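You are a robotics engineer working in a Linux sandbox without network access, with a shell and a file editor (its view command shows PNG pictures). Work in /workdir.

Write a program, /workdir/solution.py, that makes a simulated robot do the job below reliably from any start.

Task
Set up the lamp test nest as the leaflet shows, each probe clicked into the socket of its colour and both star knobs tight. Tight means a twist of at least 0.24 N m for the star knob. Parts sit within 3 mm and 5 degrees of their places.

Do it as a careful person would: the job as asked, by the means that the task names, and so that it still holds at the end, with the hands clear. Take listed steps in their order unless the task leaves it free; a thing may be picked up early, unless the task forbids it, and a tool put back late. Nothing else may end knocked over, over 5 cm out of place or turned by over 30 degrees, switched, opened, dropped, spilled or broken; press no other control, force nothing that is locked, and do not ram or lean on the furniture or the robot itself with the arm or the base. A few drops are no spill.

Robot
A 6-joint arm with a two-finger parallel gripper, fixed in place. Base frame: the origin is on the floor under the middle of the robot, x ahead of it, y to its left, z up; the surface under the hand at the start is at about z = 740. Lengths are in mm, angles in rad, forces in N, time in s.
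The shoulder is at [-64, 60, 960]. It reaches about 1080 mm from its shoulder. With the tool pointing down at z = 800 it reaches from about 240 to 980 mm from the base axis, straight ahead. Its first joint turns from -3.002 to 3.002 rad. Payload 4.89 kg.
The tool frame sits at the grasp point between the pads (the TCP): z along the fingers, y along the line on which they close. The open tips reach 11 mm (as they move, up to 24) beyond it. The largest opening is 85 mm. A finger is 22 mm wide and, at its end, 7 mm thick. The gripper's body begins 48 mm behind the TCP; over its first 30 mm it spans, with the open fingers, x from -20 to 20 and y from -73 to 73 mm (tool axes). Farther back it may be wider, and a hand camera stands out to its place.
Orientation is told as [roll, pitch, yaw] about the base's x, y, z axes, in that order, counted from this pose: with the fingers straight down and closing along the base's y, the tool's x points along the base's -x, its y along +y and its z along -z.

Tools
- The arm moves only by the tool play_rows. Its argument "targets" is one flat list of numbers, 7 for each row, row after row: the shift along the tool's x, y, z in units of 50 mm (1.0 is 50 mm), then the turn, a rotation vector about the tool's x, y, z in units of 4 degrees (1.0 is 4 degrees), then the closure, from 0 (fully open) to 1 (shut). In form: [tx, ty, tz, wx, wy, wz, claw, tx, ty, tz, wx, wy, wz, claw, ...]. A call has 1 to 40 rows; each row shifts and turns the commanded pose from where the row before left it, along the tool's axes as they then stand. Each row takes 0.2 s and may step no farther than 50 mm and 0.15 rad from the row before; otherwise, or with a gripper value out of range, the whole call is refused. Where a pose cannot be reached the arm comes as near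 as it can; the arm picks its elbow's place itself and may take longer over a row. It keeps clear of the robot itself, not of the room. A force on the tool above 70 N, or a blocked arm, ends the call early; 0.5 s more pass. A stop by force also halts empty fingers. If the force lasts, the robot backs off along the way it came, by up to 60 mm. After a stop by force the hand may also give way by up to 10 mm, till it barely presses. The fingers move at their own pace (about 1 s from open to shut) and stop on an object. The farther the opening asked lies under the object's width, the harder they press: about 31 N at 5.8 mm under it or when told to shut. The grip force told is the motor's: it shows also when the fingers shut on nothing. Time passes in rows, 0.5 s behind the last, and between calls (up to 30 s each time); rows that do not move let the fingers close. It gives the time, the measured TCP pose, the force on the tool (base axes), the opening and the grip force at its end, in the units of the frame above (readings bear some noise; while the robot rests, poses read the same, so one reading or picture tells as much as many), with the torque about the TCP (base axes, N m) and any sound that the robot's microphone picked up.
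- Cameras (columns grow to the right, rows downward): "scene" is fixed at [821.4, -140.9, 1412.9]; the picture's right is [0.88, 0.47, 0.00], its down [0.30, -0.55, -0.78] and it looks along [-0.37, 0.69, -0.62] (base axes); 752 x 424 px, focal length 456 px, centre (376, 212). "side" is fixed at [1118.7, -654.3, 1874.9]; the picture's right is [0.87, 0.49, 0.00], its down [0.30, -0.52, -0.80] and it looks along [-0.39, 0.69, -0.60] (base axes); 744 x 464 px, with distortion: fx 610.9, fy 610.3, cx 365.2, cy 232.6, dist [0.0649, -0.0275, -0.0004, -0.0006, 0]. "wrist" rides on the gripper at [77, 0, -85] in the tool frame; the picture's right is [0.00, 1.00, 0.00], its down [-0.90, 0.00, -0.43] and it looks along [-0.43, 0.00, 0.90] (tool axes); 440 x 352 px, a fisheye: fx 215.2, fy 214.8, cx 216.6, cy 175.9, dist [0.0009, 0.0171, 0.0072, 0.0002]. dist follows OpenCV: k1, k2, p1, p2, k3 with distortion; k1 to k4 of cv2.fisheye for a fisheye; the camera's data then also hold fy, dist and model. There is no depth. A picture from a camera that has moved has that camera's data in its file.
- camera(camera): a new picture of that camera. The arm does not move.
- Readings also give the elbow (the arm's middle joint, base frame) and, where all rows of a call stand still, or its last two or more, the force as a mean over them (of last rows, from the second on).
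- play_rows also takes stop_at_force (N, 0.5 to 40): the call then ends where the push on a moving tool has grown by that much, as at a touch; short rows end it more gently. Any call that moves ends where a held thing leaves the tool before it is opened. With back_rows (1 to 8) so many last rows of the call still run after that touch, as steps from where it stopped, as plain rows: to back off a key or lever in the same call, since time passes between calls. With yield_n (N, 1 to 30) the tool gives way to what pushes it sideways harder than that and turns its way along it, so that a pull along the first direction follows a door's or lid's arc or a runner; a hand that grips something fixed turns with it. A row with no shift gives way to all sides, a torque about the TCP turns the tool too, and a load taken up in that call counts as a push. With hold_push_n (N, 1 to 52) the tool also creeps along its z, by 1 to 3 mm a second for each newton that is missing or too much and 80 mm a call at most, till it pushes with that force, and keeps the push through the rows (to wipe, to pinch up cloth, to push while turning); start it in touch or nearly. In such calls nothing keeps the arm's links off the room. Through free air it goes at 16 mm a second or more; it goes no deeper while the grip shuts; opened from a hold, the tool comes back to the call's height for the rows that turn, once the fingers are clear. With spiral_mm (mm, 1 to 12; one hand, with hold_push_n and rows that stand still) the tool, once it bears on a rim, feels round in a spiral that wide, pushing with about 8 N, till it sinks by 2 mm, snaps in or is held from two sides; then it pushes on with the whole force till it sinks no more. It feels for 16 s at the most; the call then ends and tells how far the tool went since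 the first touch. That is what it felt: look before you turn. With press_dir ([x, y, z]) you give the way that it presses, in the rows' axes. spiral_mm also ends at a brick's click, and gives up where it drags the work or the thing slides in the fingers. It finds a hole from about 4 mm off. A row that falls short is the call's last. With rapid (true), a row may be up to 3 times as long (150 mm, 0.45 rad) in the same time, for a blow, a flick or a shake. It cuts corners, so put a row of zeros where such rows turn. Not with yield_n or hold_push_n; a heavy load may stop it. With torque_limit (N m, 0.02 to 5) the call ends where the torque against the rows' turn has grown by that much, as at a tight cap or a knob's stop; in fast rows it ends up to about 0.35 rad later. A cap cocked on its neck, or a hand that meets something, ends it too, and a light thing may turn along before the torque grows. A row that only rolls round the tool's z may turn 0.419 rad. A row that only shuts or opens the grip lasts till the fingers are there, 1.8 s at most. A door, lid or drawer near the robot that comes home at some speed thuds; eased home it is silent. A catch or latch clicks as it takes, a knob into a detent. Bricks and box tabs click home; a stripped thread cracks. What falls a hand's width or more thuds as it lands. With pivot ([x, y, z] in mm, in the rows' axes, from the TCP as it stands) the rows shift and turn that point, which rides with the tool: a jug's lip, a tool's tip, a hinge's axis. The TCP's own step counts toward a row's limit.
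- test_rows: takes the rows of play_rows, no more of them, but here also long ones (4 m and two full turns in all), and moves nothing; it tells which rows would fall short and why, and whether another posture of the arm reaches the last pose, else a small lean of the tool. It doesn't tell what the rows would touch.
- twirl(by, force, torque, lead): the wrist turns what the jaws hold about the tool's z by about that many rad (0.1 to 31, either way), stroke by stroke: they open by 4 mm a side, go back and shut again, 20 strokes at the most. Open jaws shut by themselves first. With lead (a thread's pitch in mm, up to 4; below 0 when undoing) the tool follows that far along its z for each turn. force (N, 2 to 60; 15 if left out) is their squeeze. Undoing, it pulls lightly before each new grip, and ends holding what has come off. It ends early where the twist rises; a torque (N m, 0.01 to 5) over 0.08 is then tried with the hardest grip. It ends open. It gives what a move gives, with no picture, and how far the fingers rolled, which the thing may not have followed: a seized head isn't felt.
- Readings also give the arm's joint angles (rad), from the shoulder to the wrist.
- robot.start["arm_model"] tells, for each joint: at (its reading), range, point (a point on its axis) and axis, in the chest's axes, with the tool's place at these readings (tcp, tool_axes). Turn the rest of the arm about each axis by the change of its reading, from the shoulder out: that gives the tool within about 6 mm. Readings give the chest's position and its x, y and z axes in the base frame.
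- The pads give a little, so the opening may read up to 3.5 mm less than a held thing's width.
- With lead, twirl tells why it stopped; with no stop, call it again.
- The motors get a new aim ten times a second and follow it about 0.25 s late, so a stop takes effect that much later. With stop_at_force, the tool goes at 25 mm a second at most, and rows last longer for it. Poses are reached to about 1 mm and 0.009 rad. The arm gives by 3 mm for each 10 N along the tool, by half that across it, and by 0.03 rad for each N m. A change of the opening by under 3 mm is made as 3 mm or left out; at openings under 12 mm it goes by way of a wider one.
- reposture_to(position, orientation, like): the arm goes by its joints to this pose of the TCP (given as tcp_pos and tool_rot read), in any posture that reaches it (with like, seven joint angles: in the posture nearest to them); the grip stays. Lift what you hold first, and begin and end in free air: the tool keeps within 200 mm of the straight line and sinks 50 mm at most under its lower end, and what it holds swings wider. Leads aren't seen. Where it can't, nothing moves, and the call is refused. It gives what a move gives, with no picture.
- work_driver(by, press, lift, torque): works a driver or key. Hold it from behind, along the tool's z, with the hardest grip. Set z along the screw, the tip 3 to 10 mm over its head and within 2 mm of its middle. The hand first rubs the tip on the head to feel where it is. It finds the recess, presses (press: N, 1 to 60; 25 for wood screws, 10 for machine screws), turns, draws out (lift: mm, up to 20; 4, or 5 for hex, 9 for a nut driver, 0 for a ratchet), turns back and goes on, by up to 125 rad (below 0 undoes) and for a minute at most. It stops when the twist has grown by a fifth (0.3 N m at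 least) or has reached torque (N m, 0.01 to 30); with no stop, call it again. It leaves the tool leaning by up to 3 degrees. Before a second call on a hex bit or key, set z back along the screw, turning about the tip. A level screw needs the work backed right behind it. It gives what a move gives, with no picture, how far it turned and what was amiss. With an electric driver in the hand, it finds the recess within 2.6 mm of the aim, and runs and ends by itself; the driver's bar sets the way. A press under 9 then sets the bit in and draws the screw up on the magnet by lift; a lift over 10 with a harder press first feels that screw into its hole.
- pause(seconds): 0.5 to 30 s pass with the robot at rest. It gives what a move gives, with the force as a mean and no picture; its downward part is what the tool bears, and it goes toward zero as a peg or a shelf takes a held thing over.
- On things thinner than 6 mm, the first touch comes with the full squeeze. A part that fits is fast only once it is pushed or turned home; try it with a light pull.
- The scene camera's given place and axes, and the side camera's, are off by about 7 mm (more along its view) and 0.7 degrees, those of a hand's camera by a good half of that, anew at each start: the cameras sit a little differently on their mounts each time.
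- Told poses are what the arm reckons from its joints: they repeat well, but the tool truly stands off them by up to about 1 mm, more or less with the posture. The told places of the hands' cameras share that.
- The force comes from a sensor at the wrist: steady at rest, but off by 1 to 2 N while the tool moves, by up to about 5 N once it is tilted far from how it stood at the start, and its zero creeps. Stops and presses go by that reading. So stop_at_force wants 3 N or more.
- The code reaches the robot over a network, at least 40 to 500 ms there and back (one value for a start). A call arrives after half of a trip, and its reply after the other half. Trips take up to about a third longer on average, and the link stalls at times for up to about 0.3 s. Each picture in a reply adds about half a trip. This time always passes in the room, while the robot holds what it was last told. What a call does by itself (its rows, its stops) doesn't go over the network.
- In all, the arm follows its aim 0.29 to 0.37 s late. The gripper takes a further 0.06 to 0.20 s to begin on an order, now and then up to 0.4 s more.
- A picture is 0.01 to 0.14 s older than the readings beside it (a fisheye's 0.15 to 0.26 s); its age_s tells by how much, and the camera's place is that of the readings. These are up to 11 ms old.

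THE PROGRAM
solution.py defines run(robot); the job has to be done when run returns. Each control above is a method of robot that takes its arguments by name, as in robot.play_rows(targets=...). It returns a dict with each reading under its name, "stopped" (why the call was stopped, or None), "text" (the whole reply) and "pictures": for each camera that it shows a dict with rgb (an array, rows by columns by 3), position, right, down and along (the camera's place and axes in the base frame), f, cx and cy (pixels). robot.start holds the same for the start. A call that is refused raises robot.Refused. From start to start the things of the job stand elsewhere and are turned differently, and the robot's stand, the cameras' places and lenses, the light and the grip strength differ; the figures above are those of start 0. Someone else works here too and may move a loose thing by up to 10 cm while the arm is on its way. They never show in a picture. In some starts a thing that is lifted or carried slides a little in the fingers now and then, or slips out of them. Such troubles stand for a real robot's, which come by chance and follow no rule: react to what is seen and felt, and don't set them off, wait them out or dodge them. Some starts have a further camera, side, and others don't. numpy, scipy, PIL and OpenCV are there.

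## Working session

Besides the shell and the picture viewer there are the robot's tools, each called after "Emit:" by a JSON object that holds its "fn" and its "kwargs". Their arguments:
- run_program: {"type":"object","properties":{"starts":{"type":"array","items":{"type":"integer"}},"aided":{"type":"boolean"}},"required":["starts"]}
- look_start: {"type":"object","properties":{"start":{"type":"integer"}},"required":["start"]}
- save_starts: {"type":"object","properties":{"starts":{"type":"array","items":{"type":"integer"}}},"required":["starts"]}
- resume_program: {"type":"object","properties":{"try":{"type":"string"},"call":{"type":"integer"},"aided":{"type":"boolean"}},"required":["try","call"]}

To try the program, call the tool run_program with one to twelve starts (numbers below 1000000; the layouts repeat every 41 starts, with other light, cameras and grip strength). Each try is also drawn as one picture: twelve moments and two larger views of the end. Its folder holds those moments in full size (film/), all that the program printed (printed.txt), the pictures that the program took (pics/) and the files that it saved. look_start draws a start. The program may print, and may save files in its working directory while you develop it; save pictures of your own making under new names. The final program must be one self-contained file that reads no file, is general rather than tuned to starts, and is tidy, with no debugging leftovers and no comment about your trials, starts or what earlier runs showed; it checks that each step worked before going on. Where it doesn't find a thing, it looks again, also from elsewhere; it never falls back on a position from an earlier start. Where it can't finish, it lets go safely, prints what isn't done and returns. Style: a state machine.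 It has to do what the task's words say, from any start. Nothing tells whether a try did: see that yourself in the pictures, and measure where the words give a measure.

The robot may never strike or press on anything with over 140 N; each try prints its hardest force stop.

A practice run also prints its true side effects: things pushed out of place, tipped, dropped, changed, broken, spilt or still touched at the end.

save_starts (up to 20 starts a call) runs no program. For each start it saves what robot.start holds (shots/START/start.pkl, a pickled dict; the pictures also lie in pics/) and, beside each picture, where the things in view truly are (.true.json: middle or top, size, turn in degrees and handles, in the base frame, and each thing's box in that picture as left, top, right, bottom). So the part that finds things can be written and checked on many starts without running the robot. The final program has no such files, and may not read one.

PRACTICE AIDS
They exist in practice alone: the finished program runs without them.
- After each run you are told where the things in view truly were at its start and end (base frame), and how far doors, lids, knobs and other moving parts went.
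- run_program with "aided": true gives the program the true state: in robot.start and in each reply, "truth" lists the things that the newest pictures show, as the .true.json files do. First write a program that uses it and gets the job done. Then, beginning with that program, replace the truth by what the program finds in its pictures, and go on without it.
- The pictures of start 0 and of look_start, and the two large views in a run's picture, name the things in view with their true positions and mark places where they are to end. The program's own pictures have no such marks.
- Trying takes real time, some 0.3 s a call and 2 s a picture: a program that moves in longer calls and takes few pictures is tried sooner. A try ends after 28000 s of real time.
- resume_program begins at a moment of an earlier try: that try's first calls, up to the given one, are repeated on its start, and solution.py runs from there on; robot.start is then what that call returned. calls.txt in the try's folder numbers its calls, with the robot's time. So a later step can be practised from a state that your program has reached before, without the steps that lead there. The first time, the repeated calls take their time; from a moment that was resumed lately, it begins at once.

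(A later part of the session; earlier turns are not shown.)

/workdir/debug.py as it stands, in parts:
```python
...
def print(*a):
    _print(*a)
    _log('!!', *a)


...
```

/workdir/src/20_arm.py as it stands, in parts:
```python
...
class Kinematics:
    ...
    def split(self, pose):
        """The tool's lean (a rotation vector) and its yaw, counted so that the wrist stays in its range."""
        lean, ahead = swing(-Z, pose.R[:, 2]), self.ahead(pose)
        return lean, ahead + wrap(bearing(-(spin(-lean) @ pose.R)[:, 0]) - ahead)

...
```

Emit:
{"fn": "run_program", "kwargs": {"starts": [2012,2013,2014,2015,2016,2017,2018,2019,2020,2021,2022,2023]}}

```text
start 2012: the program ran to its end; ended at 947 s after 314 calls; force stops 0; side effects: none; picture: runs/030_start2012/film.png
truly, at the start (base frame, mm): rest post middle [357.0, 807.0, 759.0], turned 88.0 degrees; nest jaw middle [888.0, 296.0, 765.0], turned -106.0 degrees; rest post middle [382.0, 659.0, 759.0], turned 121.0 degrees; nest jaw middle [797.0, 170.0, 765.0], turned -101.0 degrees; blue test probe middle [498.0, 774.0, 747.0], turned 123.0 degrees; yellow test probe middle [452.0, 584.0, 747.0], turned 18.0 degrees; green test probe middle [540.0, 413.0, 747.0], turned -74.0 degrees; star knob middle [724.0, 523.0, 751.0], turned 64.0 degrees; star knob middle [959.0, 349.0, 751.0], turned 72.0 degrees
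truly, at the end (base frame, mm): rest post middle [621.0, 406.0, 776.0], turned 118.0 degrees; nest jaw middle [516.0, 544.0, 781.0], turned -45.0 degrees; rest post middle [548.0, 479.0, 776.0], turned 152.0 degrees; nest jaw middle [686.0, 375.0, 781.0], turned 135.0 degrees; blue test probe middle [597.0, 503.0, 778.0], turned -150.0 degrees; yellow test probe middle [621.0, 480.0, 778.0], turned 128.0 degrees; green test probe middle [645.0, 455.0, 778.0], turned -130.0 degrees; star knob middle [502.0, 559.0, 779.0], turned 105.0 degrees; star knob middle [700.0, 361.0, 779.0], turned 81.0 degrees; probe rack middle [451.0, 644.0, 752.0], turned -48.0 degrees; leaflet middle [818.0, 661.0, 873.0], turned -53.0 degrees; post rack middle [378.0, 711.0, 752.0], turned -45.0 degrees
The nest is set up.

start 2013: the program ran to its end; ended at 1090 s after 317 calls; force stops 0; side effects: none; picture: runs/030_start2013/film.png
truly, at the start (base frame, mm): rest post middle [230.0, 723.0, 759.0], turned -148.0 degrees; nest jaw middle [421.0, 225.0, 765.0], turned 64.0 degrees; rest post middle [193.0, 634.0, 759.0], turned 63.0 degrees; nest jaw middle [552.0, 169.0, 765.0], turned -72.0 degrees; blue test probe middle [596.0, 518.0, 747.0], turned -95.0 degrees; yellow test probe middle [245.0, 781.0, 747.0], turned 28.0 degrees; green test probe middle [276.0, 471.0, 747.0], turned -93.0 degrees; star knob middle [834.0, 274.0, 751.0], turned -62.0 degrees; star knob middle [624.0, 458.0, 751.0], turned 125.0 degrees
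truly, at the end (base frame, mm): rest post middle [515.0, 371.0, 776.0], turned -118.0 degrees; nest jaw middle [410.0, 509.0, 781.0], turned -46.0 degrees; rest post middle [441.0, 444.0, 776.0], turned 93.0 degrees; nest jaw middle [580.0, 340.0, 781.0], turned 135.0 degrees; blue test probe middle [491.0, 468.0, 778.0], turned -159.0 degrees; yellow test probe middle [515.0, 444.0, 778.0], turned -172.0 degrees; green test probe middle [539.0, 420.0, 778.0], turned -149.0 degrees; star knob middle [594.0, 326.0, 779.0], turned -48.0 degrees; star knob middle [396.0, 523.0, 779.0], turned 169.0 degrees; probe rack middle [336.0, 612.0, 752.0], turned -45.0 degrees; leaflet middle [674.0, 697.0, 873.0], turned -43.0 degrees; post rack middle [272.0, 675.0, 752.0], turned -45.0 degrees
Setback in pick: the star knob is no longer where it was
The star knob is not where it was.
The nest is set up.

start 2014: the program ran to its end; ended at 1001 s after 344 calls; force stops 0; side effects: none; picture: runs/030_start2014/film.png
truly, at the start (base frame, mm): rest post middle [608.0, 648.0, 759.0], turned -146.0 degrees; nest jaw middle [832.0, 215.0, 765.0], turned 105.0 degrees; rest post middle [314.0, 775.0, 759.0], turned -144.0 degrees; nest jaw middle [766.0, 307.0, 765.0], turned 161.0 degrees; blue test probe middle [373.0, 501.0, 747.0], turned 144.0 degrees; yellow test probe middle [464.0, 597.0, 747.0], turned -12.0 degrees; green test probe middle [482.0, 744.0, 747.0], turned 169.0 degrees; star knob middle [963.0, 253.0, 751.0], turned 27.0 degrees; star knob middle [583.0, 344.0, 751.0], turned -114.0 degrees
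truly, at the end (base frame, mm): rest post middle [547.0, 480.0, 776.0], turned -115.0 degrees; nest jaw middle [686.0, 375.0, 781.0], turned 135.0 degrees; rest post middle [621.0, 406.0, 776.0], turned -115.0 degrees; nest jaw middle [516.0, 545.0, 781.0], turned -45.0 degrees; blue test probe middle [597.0, 504.0, 778.0], turned -158.0 degrees; yellow test probe middle [621.0, 480.0, 778.0], turned -161.0 degrees; green test probe middle [645.0, 456.0, 778.0], turned 101.0 degrees; star knob middle [700.0, 361.0, 779.0], turned 44.0 degrees; star knob middle [502.0, 559.0, 779.0], turned -76.0 degrees; probe rack middle [406.0, 576.0, 752.0], turned -28.0 degrees; leaflet middle [722.0, 754.0, 873.0], turned -50.0 degrees; post rack middle [378.0, 711.0, 752.0], turned -45.0 degrees
Setback in pick: the green probe is no longer where it was
The green probe is not where it was.
The nest is set up.

start 2015: the program ran to its end; ended at 1163 s after 388 calls; force stops 0; side effects: none; picture: runs/030_start2015/film.png
truly, at the start (base frame, mm): rest post middle [272.0, 919.0, 759.0], turned 122.0 degrees; nest jaw middle [718.0, 587.0, 765.0], turned -112.0 degrees; rest post middle [409.0, 559.0, 759.0], turned -78.0 degrees; nest jaw middle [598.0, 244.0, 765.0], turned -98.0 degrees; blue test probe middle [258.0, 707.0, 747.0], turned -11.0 degrees; yellow test probe middle [445.0, 793.0, 747.0], turned 95.0 degrees; green test probe middle [349.0, 679.0, 747.0], turned -162.0 degrees; star knob middle [884.0, 385.0, 751.0], turned -43.0 degrees; star knob middle [736.0, 416.0, 751.0], turned 157.0 degrees
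truly, at the end (base frame, mm): rest post middle [550.0, 547.0, 776.0], turned 18.0 degrees; nest jaw middle [445.0, 686.0, 781.0], turned -45.0 degrees; rest post middle [477.0, 621.0, 776.0], turned -33.0 degrees; nest jaw middle [616.0, 516.0, 781.0], turned 135.0 degrees; blue test probe middle [526.0, 645.0, 778.0], turned -158.0 degrees; yellow test probe middle [550.0, 621.0, 778.0], turned -167.0 degrees; green test probe middle [574.0, 597.0, 779.0], turned -132.0 degrees; star knob middle [629.0, 502.0, 779.0], turned 4.0 degrees; star knob middle [431.0, 700.0, 779.0], turned -169.0 degrees; probe rack middle [401.0, 840.0, 752.0], turned -54.0 degrees; leaflet middle [687.0, 884.0, 873.0], turned -39.0 degrees; post rack middle [308.0, 852.0, 752.0], turned -45.0 degrees
Setback in pick: the rest post is no longer where it was
The rest post is not where it was.
Setback in bring: the arm was stopped on its way: stopped in row 6: the held thing left the tool; the commanded pose is now the measured one
Setback in bring: the arm was stopped on its way: stopped in row 13: the held thing left the tool; the commanded pose is now the measured one
The star knob is not where it was.
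The nest is set up.

start 2016: the program ran to its end; ended at 1029 s after 343 calls; force stops 0; side effects: none; picture: runs/030_start2016/film.png
truly, at the start (base frame, mm): rest post middle [606.0, 738.0, 759.0], turned 128.0 degrees; nest jaw middle [870.0, 278.0, 765.0], turned 36.0 degrees; rest post middle [281.0, 615.0, 750.0], turned -19.0 degrees; nest jaw middle [1005.0, 257.0, 765.0], turned 131.0 degrees; blue test probe middle [558.0, 771.0, 747.0], turned 55.0 degrees; yellow test probe middle [541.0, 811.0, 747.0], turned -63.0 degrees; green test probe middle [484.0, 508.0, 747.0], turned 59.0 degrees; star knob middle [816.0, 480.0, 751.0], turned -79.0 degrees; star knob middle [624.0, 362.0, 751.0], turned 74.0 degrees; post rack middle [327.0, 674.0, 752.0], turned -36.0 degrees
truly, at the end (base frame, mm): rest post middle [583.0, 515.0, 776.0], turned -22.0 degrees; nest jaw middle [551.0, 580.0, 781.0], turned -45.0 degrees; rest post middle [656.0, 442.0, 776.0], turned -162.0 degrees; nest jaw middle [721.0, 410.0, 781.0], turned 136.0 degrees; blue test probe middle [632.0, 539.0, 778.0], turned -49.0 degrees; yellow test probe middle [656.0, 515.0, 778.0], turned 155.0 degrees; green test probe middle [680.0, 491.0, 778.0], turned -157.0 degrees; star knob middle [735.0, 396.0, 779.0], turned -70.0 degrees; star knob middle [537.0, 594.0, 779.0], turned 112.0 degrees; probe rack middle [477.0, 683.0, 752.0], turned -45.0 degrees; leaflet middle [903.0, 613.0, 873.0], turned -40.0 degrees; post rack middle [327.0, 674.0, 752.0], turned -36.0 degrees
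Setback in lay_aside: the yellow probe has left the fingers
Setback in pick: the fingers closed to 0.0 mm, not on the blue probe
The blue probe is not where it was.
Setback in bring: the arm was stopped on its way: stopped in row 4: the held thing left the tool; the commanded pose is now the measured one
The nest is set up.

start 2017: the program ran to its end; ended at 981 s after 333 calls; force stops 0; side effects: none; picture: runs/030_start2017/film.png
truly, at the start (base frame, mm): rest post middle [385.0, 367.0, 759.0], turned -39.0 degrees; nest jaw middle [643.0, 126.0, 765.0], turned 60.0 degrees; rest post middle [315.0, 439.0, 759.0], turned -137.0 degrees; nest jaw middle [782.0, -44.0, 765.0], turned -49.0 degrees; blue test probe middle [422.0, 532.0, 750.0], turned 143.0 degrees; yellow test probe middle [562.0, 485.0, 747.0], turned -104.0 degrees; green test probe middle [419.0, 605.0, 747.0], turned 59.0 degrees; star knob middle [494.0, 190.0, 751.0], turned -101.0 degrees; star knob middle [796.0, 305.0, 751.0], turned -3.0 degrees; post rack middle [343.0, 605.0, 752.0], turned -45.0 degrees; probe rack middle [471.0, 561.0, 752.0], turned -26.0 degrees
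truly, at the end (base frame, mm): rest post middle [512.0, 373.0, 776.0], turned -8.0 degrees; nest jaw middle [481.0, 438.0, 781.0], turned -45.0 degrees; rest post middle [586.0, 300.0, 776.0], turned -123.0 degrees; nest jaw middle [651.0, 269.0, 781.0], turned 135.0 degrees; blue test probe middle [561.0, 397.0, 779.0], turned -160.0 degrees; yellow test probe middle [585.0, 373.0, 778.0], turned -175.0 degrees; green test probe middle [610.0, 349.0, 778.0], turned 41.0 degrees; star knob middle [467.0, 453.0, 779.0], turned -83.0 degrees; star knob middle [665.0, 255.0, 779.0], turned 13.0 degrees; probe rack middle [471.0, 561.0, 752.0], turned -26.0 degrees; leaflet middle [769.0, 562.0, 873.0], turned -47.0 degrees; post rack middle [343.0, 605.0, 752.0], turned -45.0 degrees
Setback in bring: the arm was stopped on its way: stopped in row 5: the held thing left the tool; the commanded pose is now the measured one
The star knob is not where it was.
The star knob is not where it was.
The nest is set up.

start 2018: the program ran to its end; ended at 1036 s after 323 calls; force stops 0; side effects: none; picture: runs/030_start2018/film.png
truly, at the start (base frame, mm): rest post middle [298.0, 915.0, 759.0], turned 60.0 degrees; nest jaw middle [671.0, 264.0, 765.0], turned 41.0 degrees; rest post middle [556.0, 678.0, 759.0], turned 18.0 degrees; nest jaw middle [639.0, 423.0, 765.0], turned -122.0 degrees; blue test probe middle [480.0, 689.0, 747.0], turned 164.0 degrees; yellow test probe middle [459.0, 454.0, 747.0], turned -164.0 degrees; green test probe middle [250.0, 901.0, 747.0], turned -94.0 degrees; star knob middle [816.0, 253.0, 751.0], turned -25.0 degrees; star knob middle [823.0, 481.0, 751.0], turned -5.0 degrees
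truly, at the end (base frame, mm): rest post middle [515.0, 512.0, 776.0], turned -120.0 degrees; nest jaw middle [580.0, 481.0, 781.0], turned 135.0 degrees; rest post middle [441.0, 586.0, 776.0], turned 62.0 degrees; nest jaw middle [410.0, 651.0, 781.0], turned -45.0 degrees; blue test probe middle [491.0, 610.0, 778.0], turned 145.0 degrees; yellow test probe middle [515.0, 586.0, 778.0], turned -126.0 degrees; green test probe middle [539.0, 561.0, 778.0], turned -111.0 degrees; star knob middle [594.0, 467.0, 779.0], turned -3.0 degrees; star knob middle [396.0, 665.0, 779.0], turned 105.0 degrees; probe rack middle [336.0, 753.0, 752.0], turned -45.0 degrees; leaflet middle [614.0, 869.0, 873.0], turned -51.0 degrees; post rack middle [272.0, 817.0, 752.0], turned -45.0 degrees
Setback in pick: the fingers closed to 0.0 mm, not on the blue probe
The blue probe is not where it was.
Setback in lay_aside: the green probe has left the fingers
The nest is set up.

start 2019: the program ran to its end; ended at 1015 s after 332 calls; force stops 0; side effects: none; picture: runs/030_start2019/film.png
truly, at the start (base frame, mm): rest post middle [418.0, 537.0, 759.0], turned 149.0 degrees; nest jaw middle [724.0, 346.0, 765.0], turned 171.0 degrees; rest post middle [542.0, 762.0, 759.0], turned 89.0 degrees; nest jaw middle [886.0, 412.0, 765.0], turned 100.0 degrees; blue test probe middle [497.0, 693.0, 758.0], turned 155.0 degrees; yellow test probe middle [337.0, 672.0, 747.0], turned 73.0 degrees; green test probe middle [453.0, 792.0, 747.0], turned -113.0 degrees; star knob middle [828.0, 517.0, 751.0], turned 75.0 degrees; star knob middle [686.0, 208.0, 751.0], turned -150.0 degrees
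truly, at the end (base frame, mm): rest post middle [548.0, 550.0, 776.0], turned -7.0 degrees; nest jaw middle [516.0, 616.0, 781.0], turned -45.0 degrees; rest post middle [621.0, 477.0, 776.0], turned -68.0 degrees; nest jaw middle [685.0, 445.0, 781.0], turned 135.0 degrees; blue test probe middle [597.0, 574.0, 778.0], turned -139.0 degrees; yellow test probe middle [621.0, 550.0, 778.0], turned -157.0 degrees; green test probe middle [645.0, 526.0, 778.0], turned -131.0 degrees; star knob middle [502.0, 629.0, 779.0], turned 141.0 degrees; star knob middle [700.0, 431.0, 779.0], turned -118.0 degrees; probe rack middle [456.0, 687.0, 752.0], turned -58.0 degrees; leaflet middle [819.0, 750.0, 873.0], turned -49.0 degrees; post rack middle [378.0, 781.0, 752.0], turned -45.0 degrees
Setback in pick: the rest post is no longer where it was
The rest post is not where it was.
The nest is set up.

start 2020: the program ran to its end; ended at 1119 s after 392 calls; force stops 0; side effects: none; picture: runs/030_start2020/film.png
truly, at the start (base frame, mm): rest post middle [485.0, 376.0, 759.0], turned -154.0 degrees; nest jaw middle [937.0, 69.0, 765.0], turned 143.0 degrees; rest post middle [376.0, 625.0, 759.0], turned -52.0 degrees; nest jaw middle [555.0, 287.0, 765.0], turned 43.0 degrees; blue test probe middle [514.0, 337.0, 747.0], turned -144.0 degrees; yellow test probe middle [508.0, 624.0, 747.0], turned 100.0 degrees; green test probe middle [482.0, 565.0, 747.0], turned 36.0 degrees; star knob middle [874.0, 194.0, 751.0], turned -126.0 degrees; star knob middle [771.0, 75.0, 751.0], turned -122.0 degrees
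truly, at the end (base frame, mm): rest post middle [547.0, 409.0, 776.0], turned -125.0 degrees; nest jaw middle [686.0, 305.0, 781.0], turned 135.0 degrees; rest post middle [621.0, 335.0, 776.0], turned 162.0 degrees; nest jaw middle [516.0, 475.0, 781.0], turned -45.0 degrees; blue test probe middle [597.0, 433.0, 778.0], turned -138.0 degrees; yellow test probe middle [621.0, 409.0, 778.0], turned -158.0 degrees; green test probe middle [645.0, 385.0, 778.0], turned 4.0 degrees; star knob middle [502.0, 488.0, 779.0], turned 172.0 degrees; star knob middle [700.0, 290.0, 779.0], turned -107.0 degrees; leaflet middle [732.0, 662.0, 873.0], turned -41.0 degrees; probe rack middle [427.0, 588.0, 752.0], turned -44.0 degrees; post rack middle [348.0, 661.0, 752.0], turned -5.0 degrees
Setback in bring: the arm was stopped on its way: stopped in row 6: the held thing left the tool; the commanded pose is now the measured one
Setback in bring: the arm was stopped on its way: stopped in row 16: the held thing left the tool; the commanded pose is now the measured one
Setback in bring: the arm was stopped on its way: stopped in row 8: the held thing left the tool; the commanded pose is now the measured one
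The nest is set up.

start 2021: the program ran to its end; ended at 1093 s after 362 calls; force stops 0; side effects: none; picture: runs/030_start2021/film.png
truly, at the start (base frame, mm): rest post middle [588.0, 679.0, 759.0], turned 74.0 degrees; nest jaw middle [819.0, 363.0, 765.0], turned 110.0 degrees; rest post middle [441.0, 557.0, 759.0], turned -134.0 degrees; nest jaw middle [885.0, 434.0, 765.0], turned 164.0 degrees; blue test probe middle [441.0, 690.0, 747.0], turned -51.0 degrees; yellow test probe middle [705.0, 577.0, 747.0], turned 79.0 degrees; green test probe middle [404.0, 658.0, 747.0], turned -159.0 degrees; star knob middle [845.0, 226.0, 751.0], turned 2.0 degrees; star knob middle [837.0, 145.0, 751.0], turned -146.0 degrees; probe rack middle [493.0, 681.0, 752.0], turned -49.0 degrees
truly, at the end (base frame, mm): rest post middle [656.0, 441.0, 776.0], turned 18.0 degrees; nest jaw middle [551.0, 580.0, 781.0], turned -45.0 degrees; rest post middle [583.0, 515.0, 776.0], turned -96.0 degrees; nest jaw middle [721.0, 410.0, 781.0], turned 135.0 degrees; blue test probe middle [632.0, 539.0, 778.0], turned -138.0 degrees; yellow test probe middle [656.0, 515.0, 778.0], turned 134.0 degrees; green test probe middle [680.0, 491.0, 778.0], turned 64.0 degrees; star knob middle [537.0, 594.0, 779.0], turned 40.0 degrees; star knob middle [735.0, 396.0, 779.0], turned -136.0 degrees; probe rack middle [493.0, 681.0, 752.0], turned -49.0 degrees; leaflet middle [828.0, 723.0, 873.0], turned -46.0 degrees; post rack middle [414.0, 746.0, 752.0], turned -45.0 degrees
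Setback in bring: the arm was stopped on its way: stopped in row 9: the held thing left the tool; the commanded pose is now the measured one
Setback in bring: the arm was stopped on its way: stopped in row 13: the held thing left the tool; the commanded pose is now the measured one
The nest is set up.

start 2022: the program ran to its end; ended at 919 s after 279 calls; force stops 0; side effects: none; picture: runs/030_start2022/film.png
truly, at the start (base frame, mm): rest post middle [286.0, 699.0, 759.0], turned 142.0 degrees; nest jaw middle [474.0, 298.0, 765.0], turned 41.0 degrees; rest post middle [409.0, 722.0, 759.0], turned -64.0 degrees; nest jaw middle [797.0, 114.0, 765.0], turned 28.0 degrees; blue test probe middle [537.0, 639.0, 747.0], turned 94.0 degrees; yellow test probe middle [278.0, 502.0, 747.0], turned -49.0 degrees; green test probe middle [624.0, 481.0, 747.0], turned 170.0 degrees; star knob middle [725.0, 190.0, 751.0], turned 24.0 degrees; star knob middle [726.0, 298.0, 751.0], turned -16.0 degrees; probe rack middle [347.0, 541.0, 752.0], turned -83.0 degrees; post rack middle [343.0, 675.0, 752.0], turned -45.0 degrees
truly, at the end (base frame, mm): rest post middle [586.0, 371.0, 776.0], turned 175.0 degrees; nest jaw middle [481.0, 509.0, 781.0], turned -45.0 degrees; rest post middle [512.0, 444.0, 776.0], turned -33.0 degrees; nest jaw middle [651.0, 339.0, 781.0], turned 135.0 degrees; blue test probe middle [561.0, 468.0, 778.0], turned -149.0 degrees; yellow test probe middle [586.0, 444.0, 778.0], turned -137.0 degrees; green test probe middle [610.0, 420.0, 779.0], turned 26.0 degrees; star knob middle [665.0, 325.0, 779.0], turned 29.0 degrees; star knob middle [467.0, 523.0, 779.0], turned 20.0 degrees; probe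 rack middle [347.0, 541.0, 752.0], turned -83.0 degrees; leaflet middle [770.0, 672.0, 873.0], turned -48.0 degrees; post rack middle [343.0, 675.0, 752.0], turned -45.0 degrees
The nest is set up.

start 2023: the program ran to its end; ended at 1036 s after 320 calls; force stops 0; side effects: none; picture: runs/030_start2023/film.png
truly, at the start (base frame, mm): rest post middle [547.0, 704.0, 759.0], turned -98.0 degrees; nest jaw middle [739.0, 453.0, 765.0], turned -156.0 degrees; rest post middle [612.0, 673.0, 759.0], turned -142.0 degrees; nest jaw middle [622.0, 279.0, 765.0], turned -117.0 degrees; blue test probe middle [463.0, 465.0, 747.0], turned 19.0 degrees; yellow test probe middle [503.0, 395.0, 747.0], turned -4.0 degrees; green test probe middle [423.0, 803.0, 747.0], turned 2.0 degrees; star knob middle [592.0, 350.0, 751.0], turned 122.0 degrees; star knob middle [881.0, 285.0, 751.0], turned -74.0 degrees
truly, at the end (base frame, mm): rest post middle [477.0, 550.0, 776.0], turned -55.0 degrees; nest jaw middle [445.0, 615.0, 781.0], turned -45.0 degrees; rest post middle [550.0, 477.0, 776.0], turned -112.0 degrees; nest jaw middle [615.0, 446.0, 781.0], turned 134.0 degrees; blue test probe middle [526.0, 574.0, 778.0], turned -135.0 degrees; yellow test probe middle [550.0, 550.0, 778.0], turned -175.0 degrees; green test probe middle [574.0, 526.0, 778.0], turned -150.0 degrees; star knob middle [431.0, 629.0, 779.0], turned 130.0 degrees; star knob middle [629.0, 431.0, 779.0], turned -54.0 degrees; probe rack middle [371.0, 718.0, 752.0], turned -45.0 degrees; leaflet middle [716.0, 777.0, 873.0], turned -49.0 degrees; post rack middle [308.0, 781.0, 752.0], turned -45.0 degrees
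The yellow probe has not found its seat.
The yellow probe has not found its seat.
Setback in bring: the yellow probe won't go in
The yellow probe has not found its seat.
The nest is set up.
```

```bash
cd /workdir && ls runs/030_start2023 && head -c 1500 runs/030_start2023/calls.txt && echo && for d in runs/030_start20*; do echo "$d snaps=$(grep -ci 'snap\|click' $d/calls.txt) twirl=$(grep -c twirl $d/calls.txt) rose=$(grep -c 'rose to the torque' $d/calls.txt) thud=$(grep -ci thud $d/calls.txt) crack=$(grep -ci crack $d/calls.txt)"; done; grep twirl runs/030_start2023/calls.txt | cut -c1-500
```

```text
calls.txt
film
film.png
pics
printed.txt
solution.py
1 1.0 s play_rows
2 2.3 s play_rows
3 8.0 s play_rows
4 8.2 s camera
5 10.8 s play_rows
6 11.0 s camera
7 15.6 s play_rows
8 15.7 s camera
9 23.3 s play_rows
10 23.5 s camera
11 28.2 s play_rows
12 28.4 s camera
13 31.8 s play_rows
14 32.0 s camera
15 35.6 s play_rows
16 35.8 s camera
17 37.9 s play_rows
18 38.1 s camera
19 42.9 s play_rows
20 43.0 s camera
21 48.0 s play_rows
22 48.2 s camera
23 53.1 s play_rows
24 53.4 s camera
25 55.5 s play_rows
26 55.7 s camera
27 88.3 s play_rows
28 88.4 s camera
29 90.4 s play_rows
30 90.6 s camera
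31 96.0 s play_rows
32 100.3 s play_rows
33 100.5 s camera
34 101.8 s play_rows
35 105.1 s play_rows
36 106.7 s play_rows
37 114.0 s play_rows
38 114.2 s camera
39 115.6 s play_rows
40 118.1 s play_rows
41 118.2 s camera
42 135.9 s play_rows
43 136.1 s camera
44 139.1 s play_rows
45 139.3 s camera
46 141.1 s play_rows
47 141.3 s camera
48 142.9 s play_rows
49 144.9 s play_rows
50 145.0 s camera
51 153.4 s play_rows
52 153.6 s camera
53 156.6 s play_rows
54 156.7 s camera
55 158.8 s play_rows
56 160.4 s play_rows
57 162.1 s play_rows
58 167.1 s play_rows
59 170.2 s play_rows
60 172.0 s play_rows
61 173.5 s play_rows
62 175.3 s play_rows
63 177.2 s play_rows
64 181.8 s play_rows
65 182.0 s camera
66 184.0 s play_rows
67 184.2 s camera
68 186.8 s play_rows
69 192.3 s play_rows
70 192.4 s camera
71 193.8 s play_rows
72 197.0 s play_rows
73 198.7 s play_rows
74 204.2 s play_rows
75 204.3 s camera
76 205.7 s play_rows
77 207.8 s play_rows
78 208.0
runs/030_start2012 snaps=0 twirl=6 rose=0 thud=0 crack=0
runs/030_start2013 snaps=0 twirl=6 rose=0 thud=0 crack=0
runs/030_start2014 snaps=0 twirl=6 rose=0 thud=0 crack=0
runs/030_start2015 snaps=0 twirl=6 rose=0 thud=0 crack=0
runs/030_start2016 snaps=0 twirl=6 rose=0 thud=0 crack=0
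runs/030_start2017 snaps=0 twirl=6 rose=0 thud=0 crack=0
runs/030_start2018 snaps=0 twirl=6 rose=0 thud=0 crack=0
runs/030_start2019 snaps=0 twirl=6 rose=0 thud=0 crack=0
runs/030_start2020 snaps=0 twirl=6 rose=0 thud=0 crack=0
runs/030_start2021 snaps=0 twirl=6 rose=0 thud=0 crack=0
runs/030_start2022 snaps=0 twirl=6 rose=0 thud=0 crack=0
runs/030_start2023 snaps=0 twirl=6 rose=0 thud=0 crack=0
286 706.4 s twirl
287 774.4 s twirl
288 812.0 s twirl
307 916.4 s twirl
308 983.0 s twirl
309 1019.7 s twirl
```

View /workdir/runs/030_start2023/film.png

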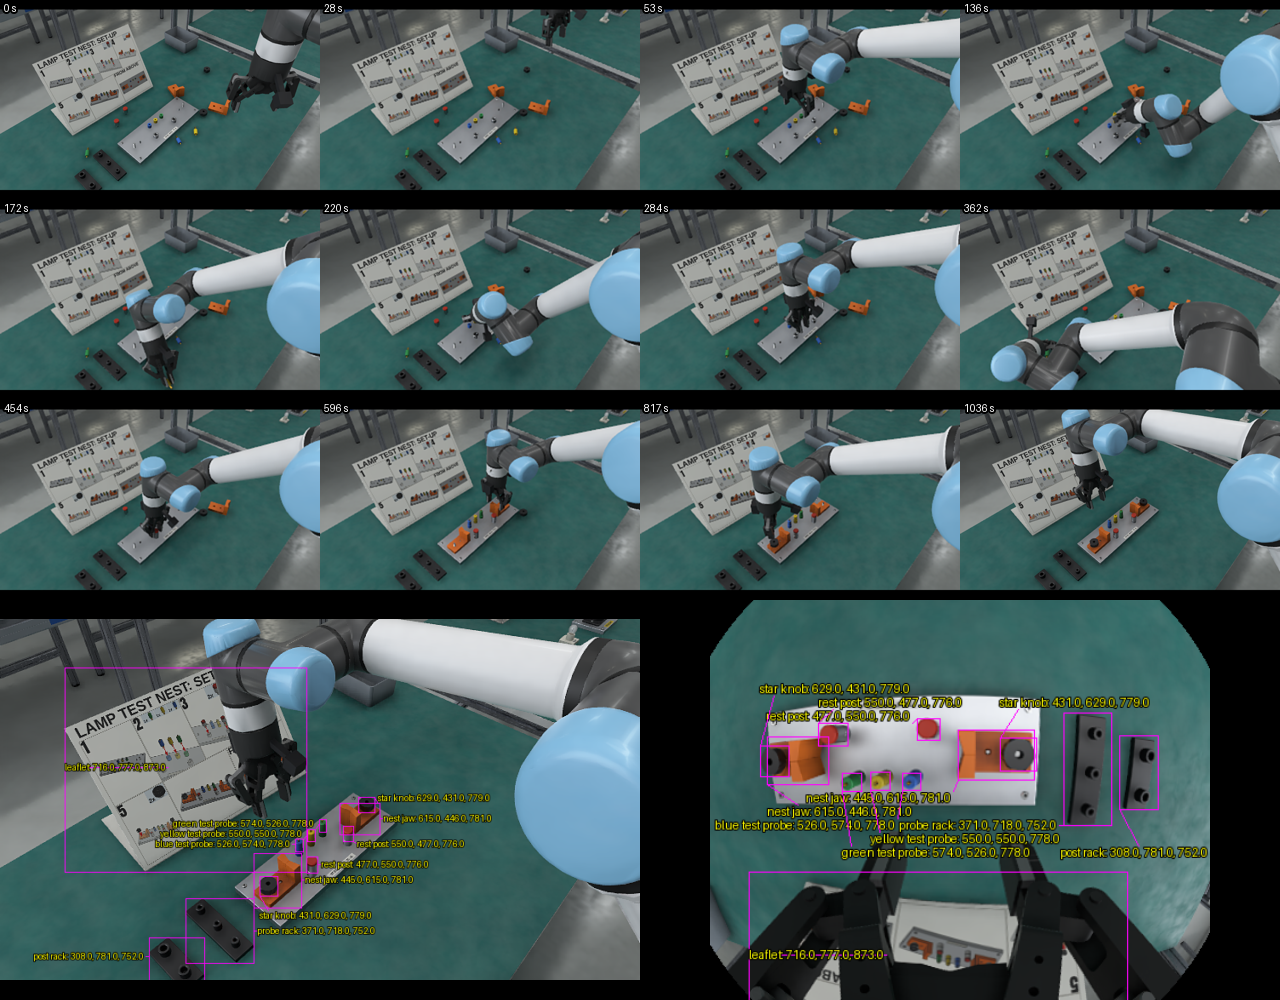

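```bash
cd /workdir && python3 - <<'E'
import glob,re,math
for d in sorted(glob.glob('runs/029_start*')+glob.glob('runs/030_start*')):
    L=[l.split() for l in open(d+'/calls.txt')]
    t=[float(l[1]) for l in L]
    print(d,[round(t[i]-t[i-1]) for i,l in enumerate(L) if l[3]=='twirl'])
E
grep -h -i "twirl" runs/029_start2000/log.txt | cut -c1-420 | head; grep -i -c "snap\|click" runs/029_start2000/log.txt; cat runs/030_start2023/printed.txt
```

```text
runs/029_start2000 [69, 66, 37, 69, 67, 37]
runs/029_start2001 [68, 67, 36, 67, 67, 36]
runs/029_start2002 [69, 65, 36, 70, 66, 37]
runs/029_start2003 [67, 66, 36, 66, 65, 37]
runs/029_start2004 [71, 67, 38, 70, 67, 37]
runs/029_start2005 [71, 67, 37, 70, 68, 37]
runs/029_start2006 [70, 69, 37, 69, 68, 37]
runs/029_start2007 [68, 68, 37, 69, 67, 36]
runs/029_start2008 [68, 65, 37, 67, 68, 36]
runs/029_start2009 [70, 67, 36, 70, 66, 37]
runs/029_start2010 [68, 66, 37, 69, 66, 36]
runs/029_start2011 [67, 66, 37, 69, 67, 36]
runs/030_start2012 [67, 66, 36, 68, 67, 36]
runs/030_start2013 [71, 68, 38, 69, 69, 37]
runs/030_start2014 [68, 68, 37, 68, 68, 37]
runs/030_start2015 [69, 68, 38, 70, 67, 37]
runs/030_start2016 [67, 64, 36, 67, 65, 35]
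runs/030_start2017 [68, 66, 36, 68, 65, 36]
runs/030_start2018 [71, 69, 37, 69, 67, 37]
runs/030_start2019 [70, 67, 37, 69, 66, 37]
runs/030_start2020 [69, 65, 37, 70, 67, 37]
runs/030_start2021 [68, 65, 36, 68, 66, 36]
runs/030_start2022 [69, 67, 36, 70, 67, 36]
runs/030_start2023 [69, 68, 38, 69, 67, 37]
   twirled 4.5
   twirled 3.1
3
The yellow probe has not found its seat.
The yellow probe has not found its seat.
Setback in bring: the yellow probe won't go in
The yellow probe has not found its seat.
The nest is set up.
```

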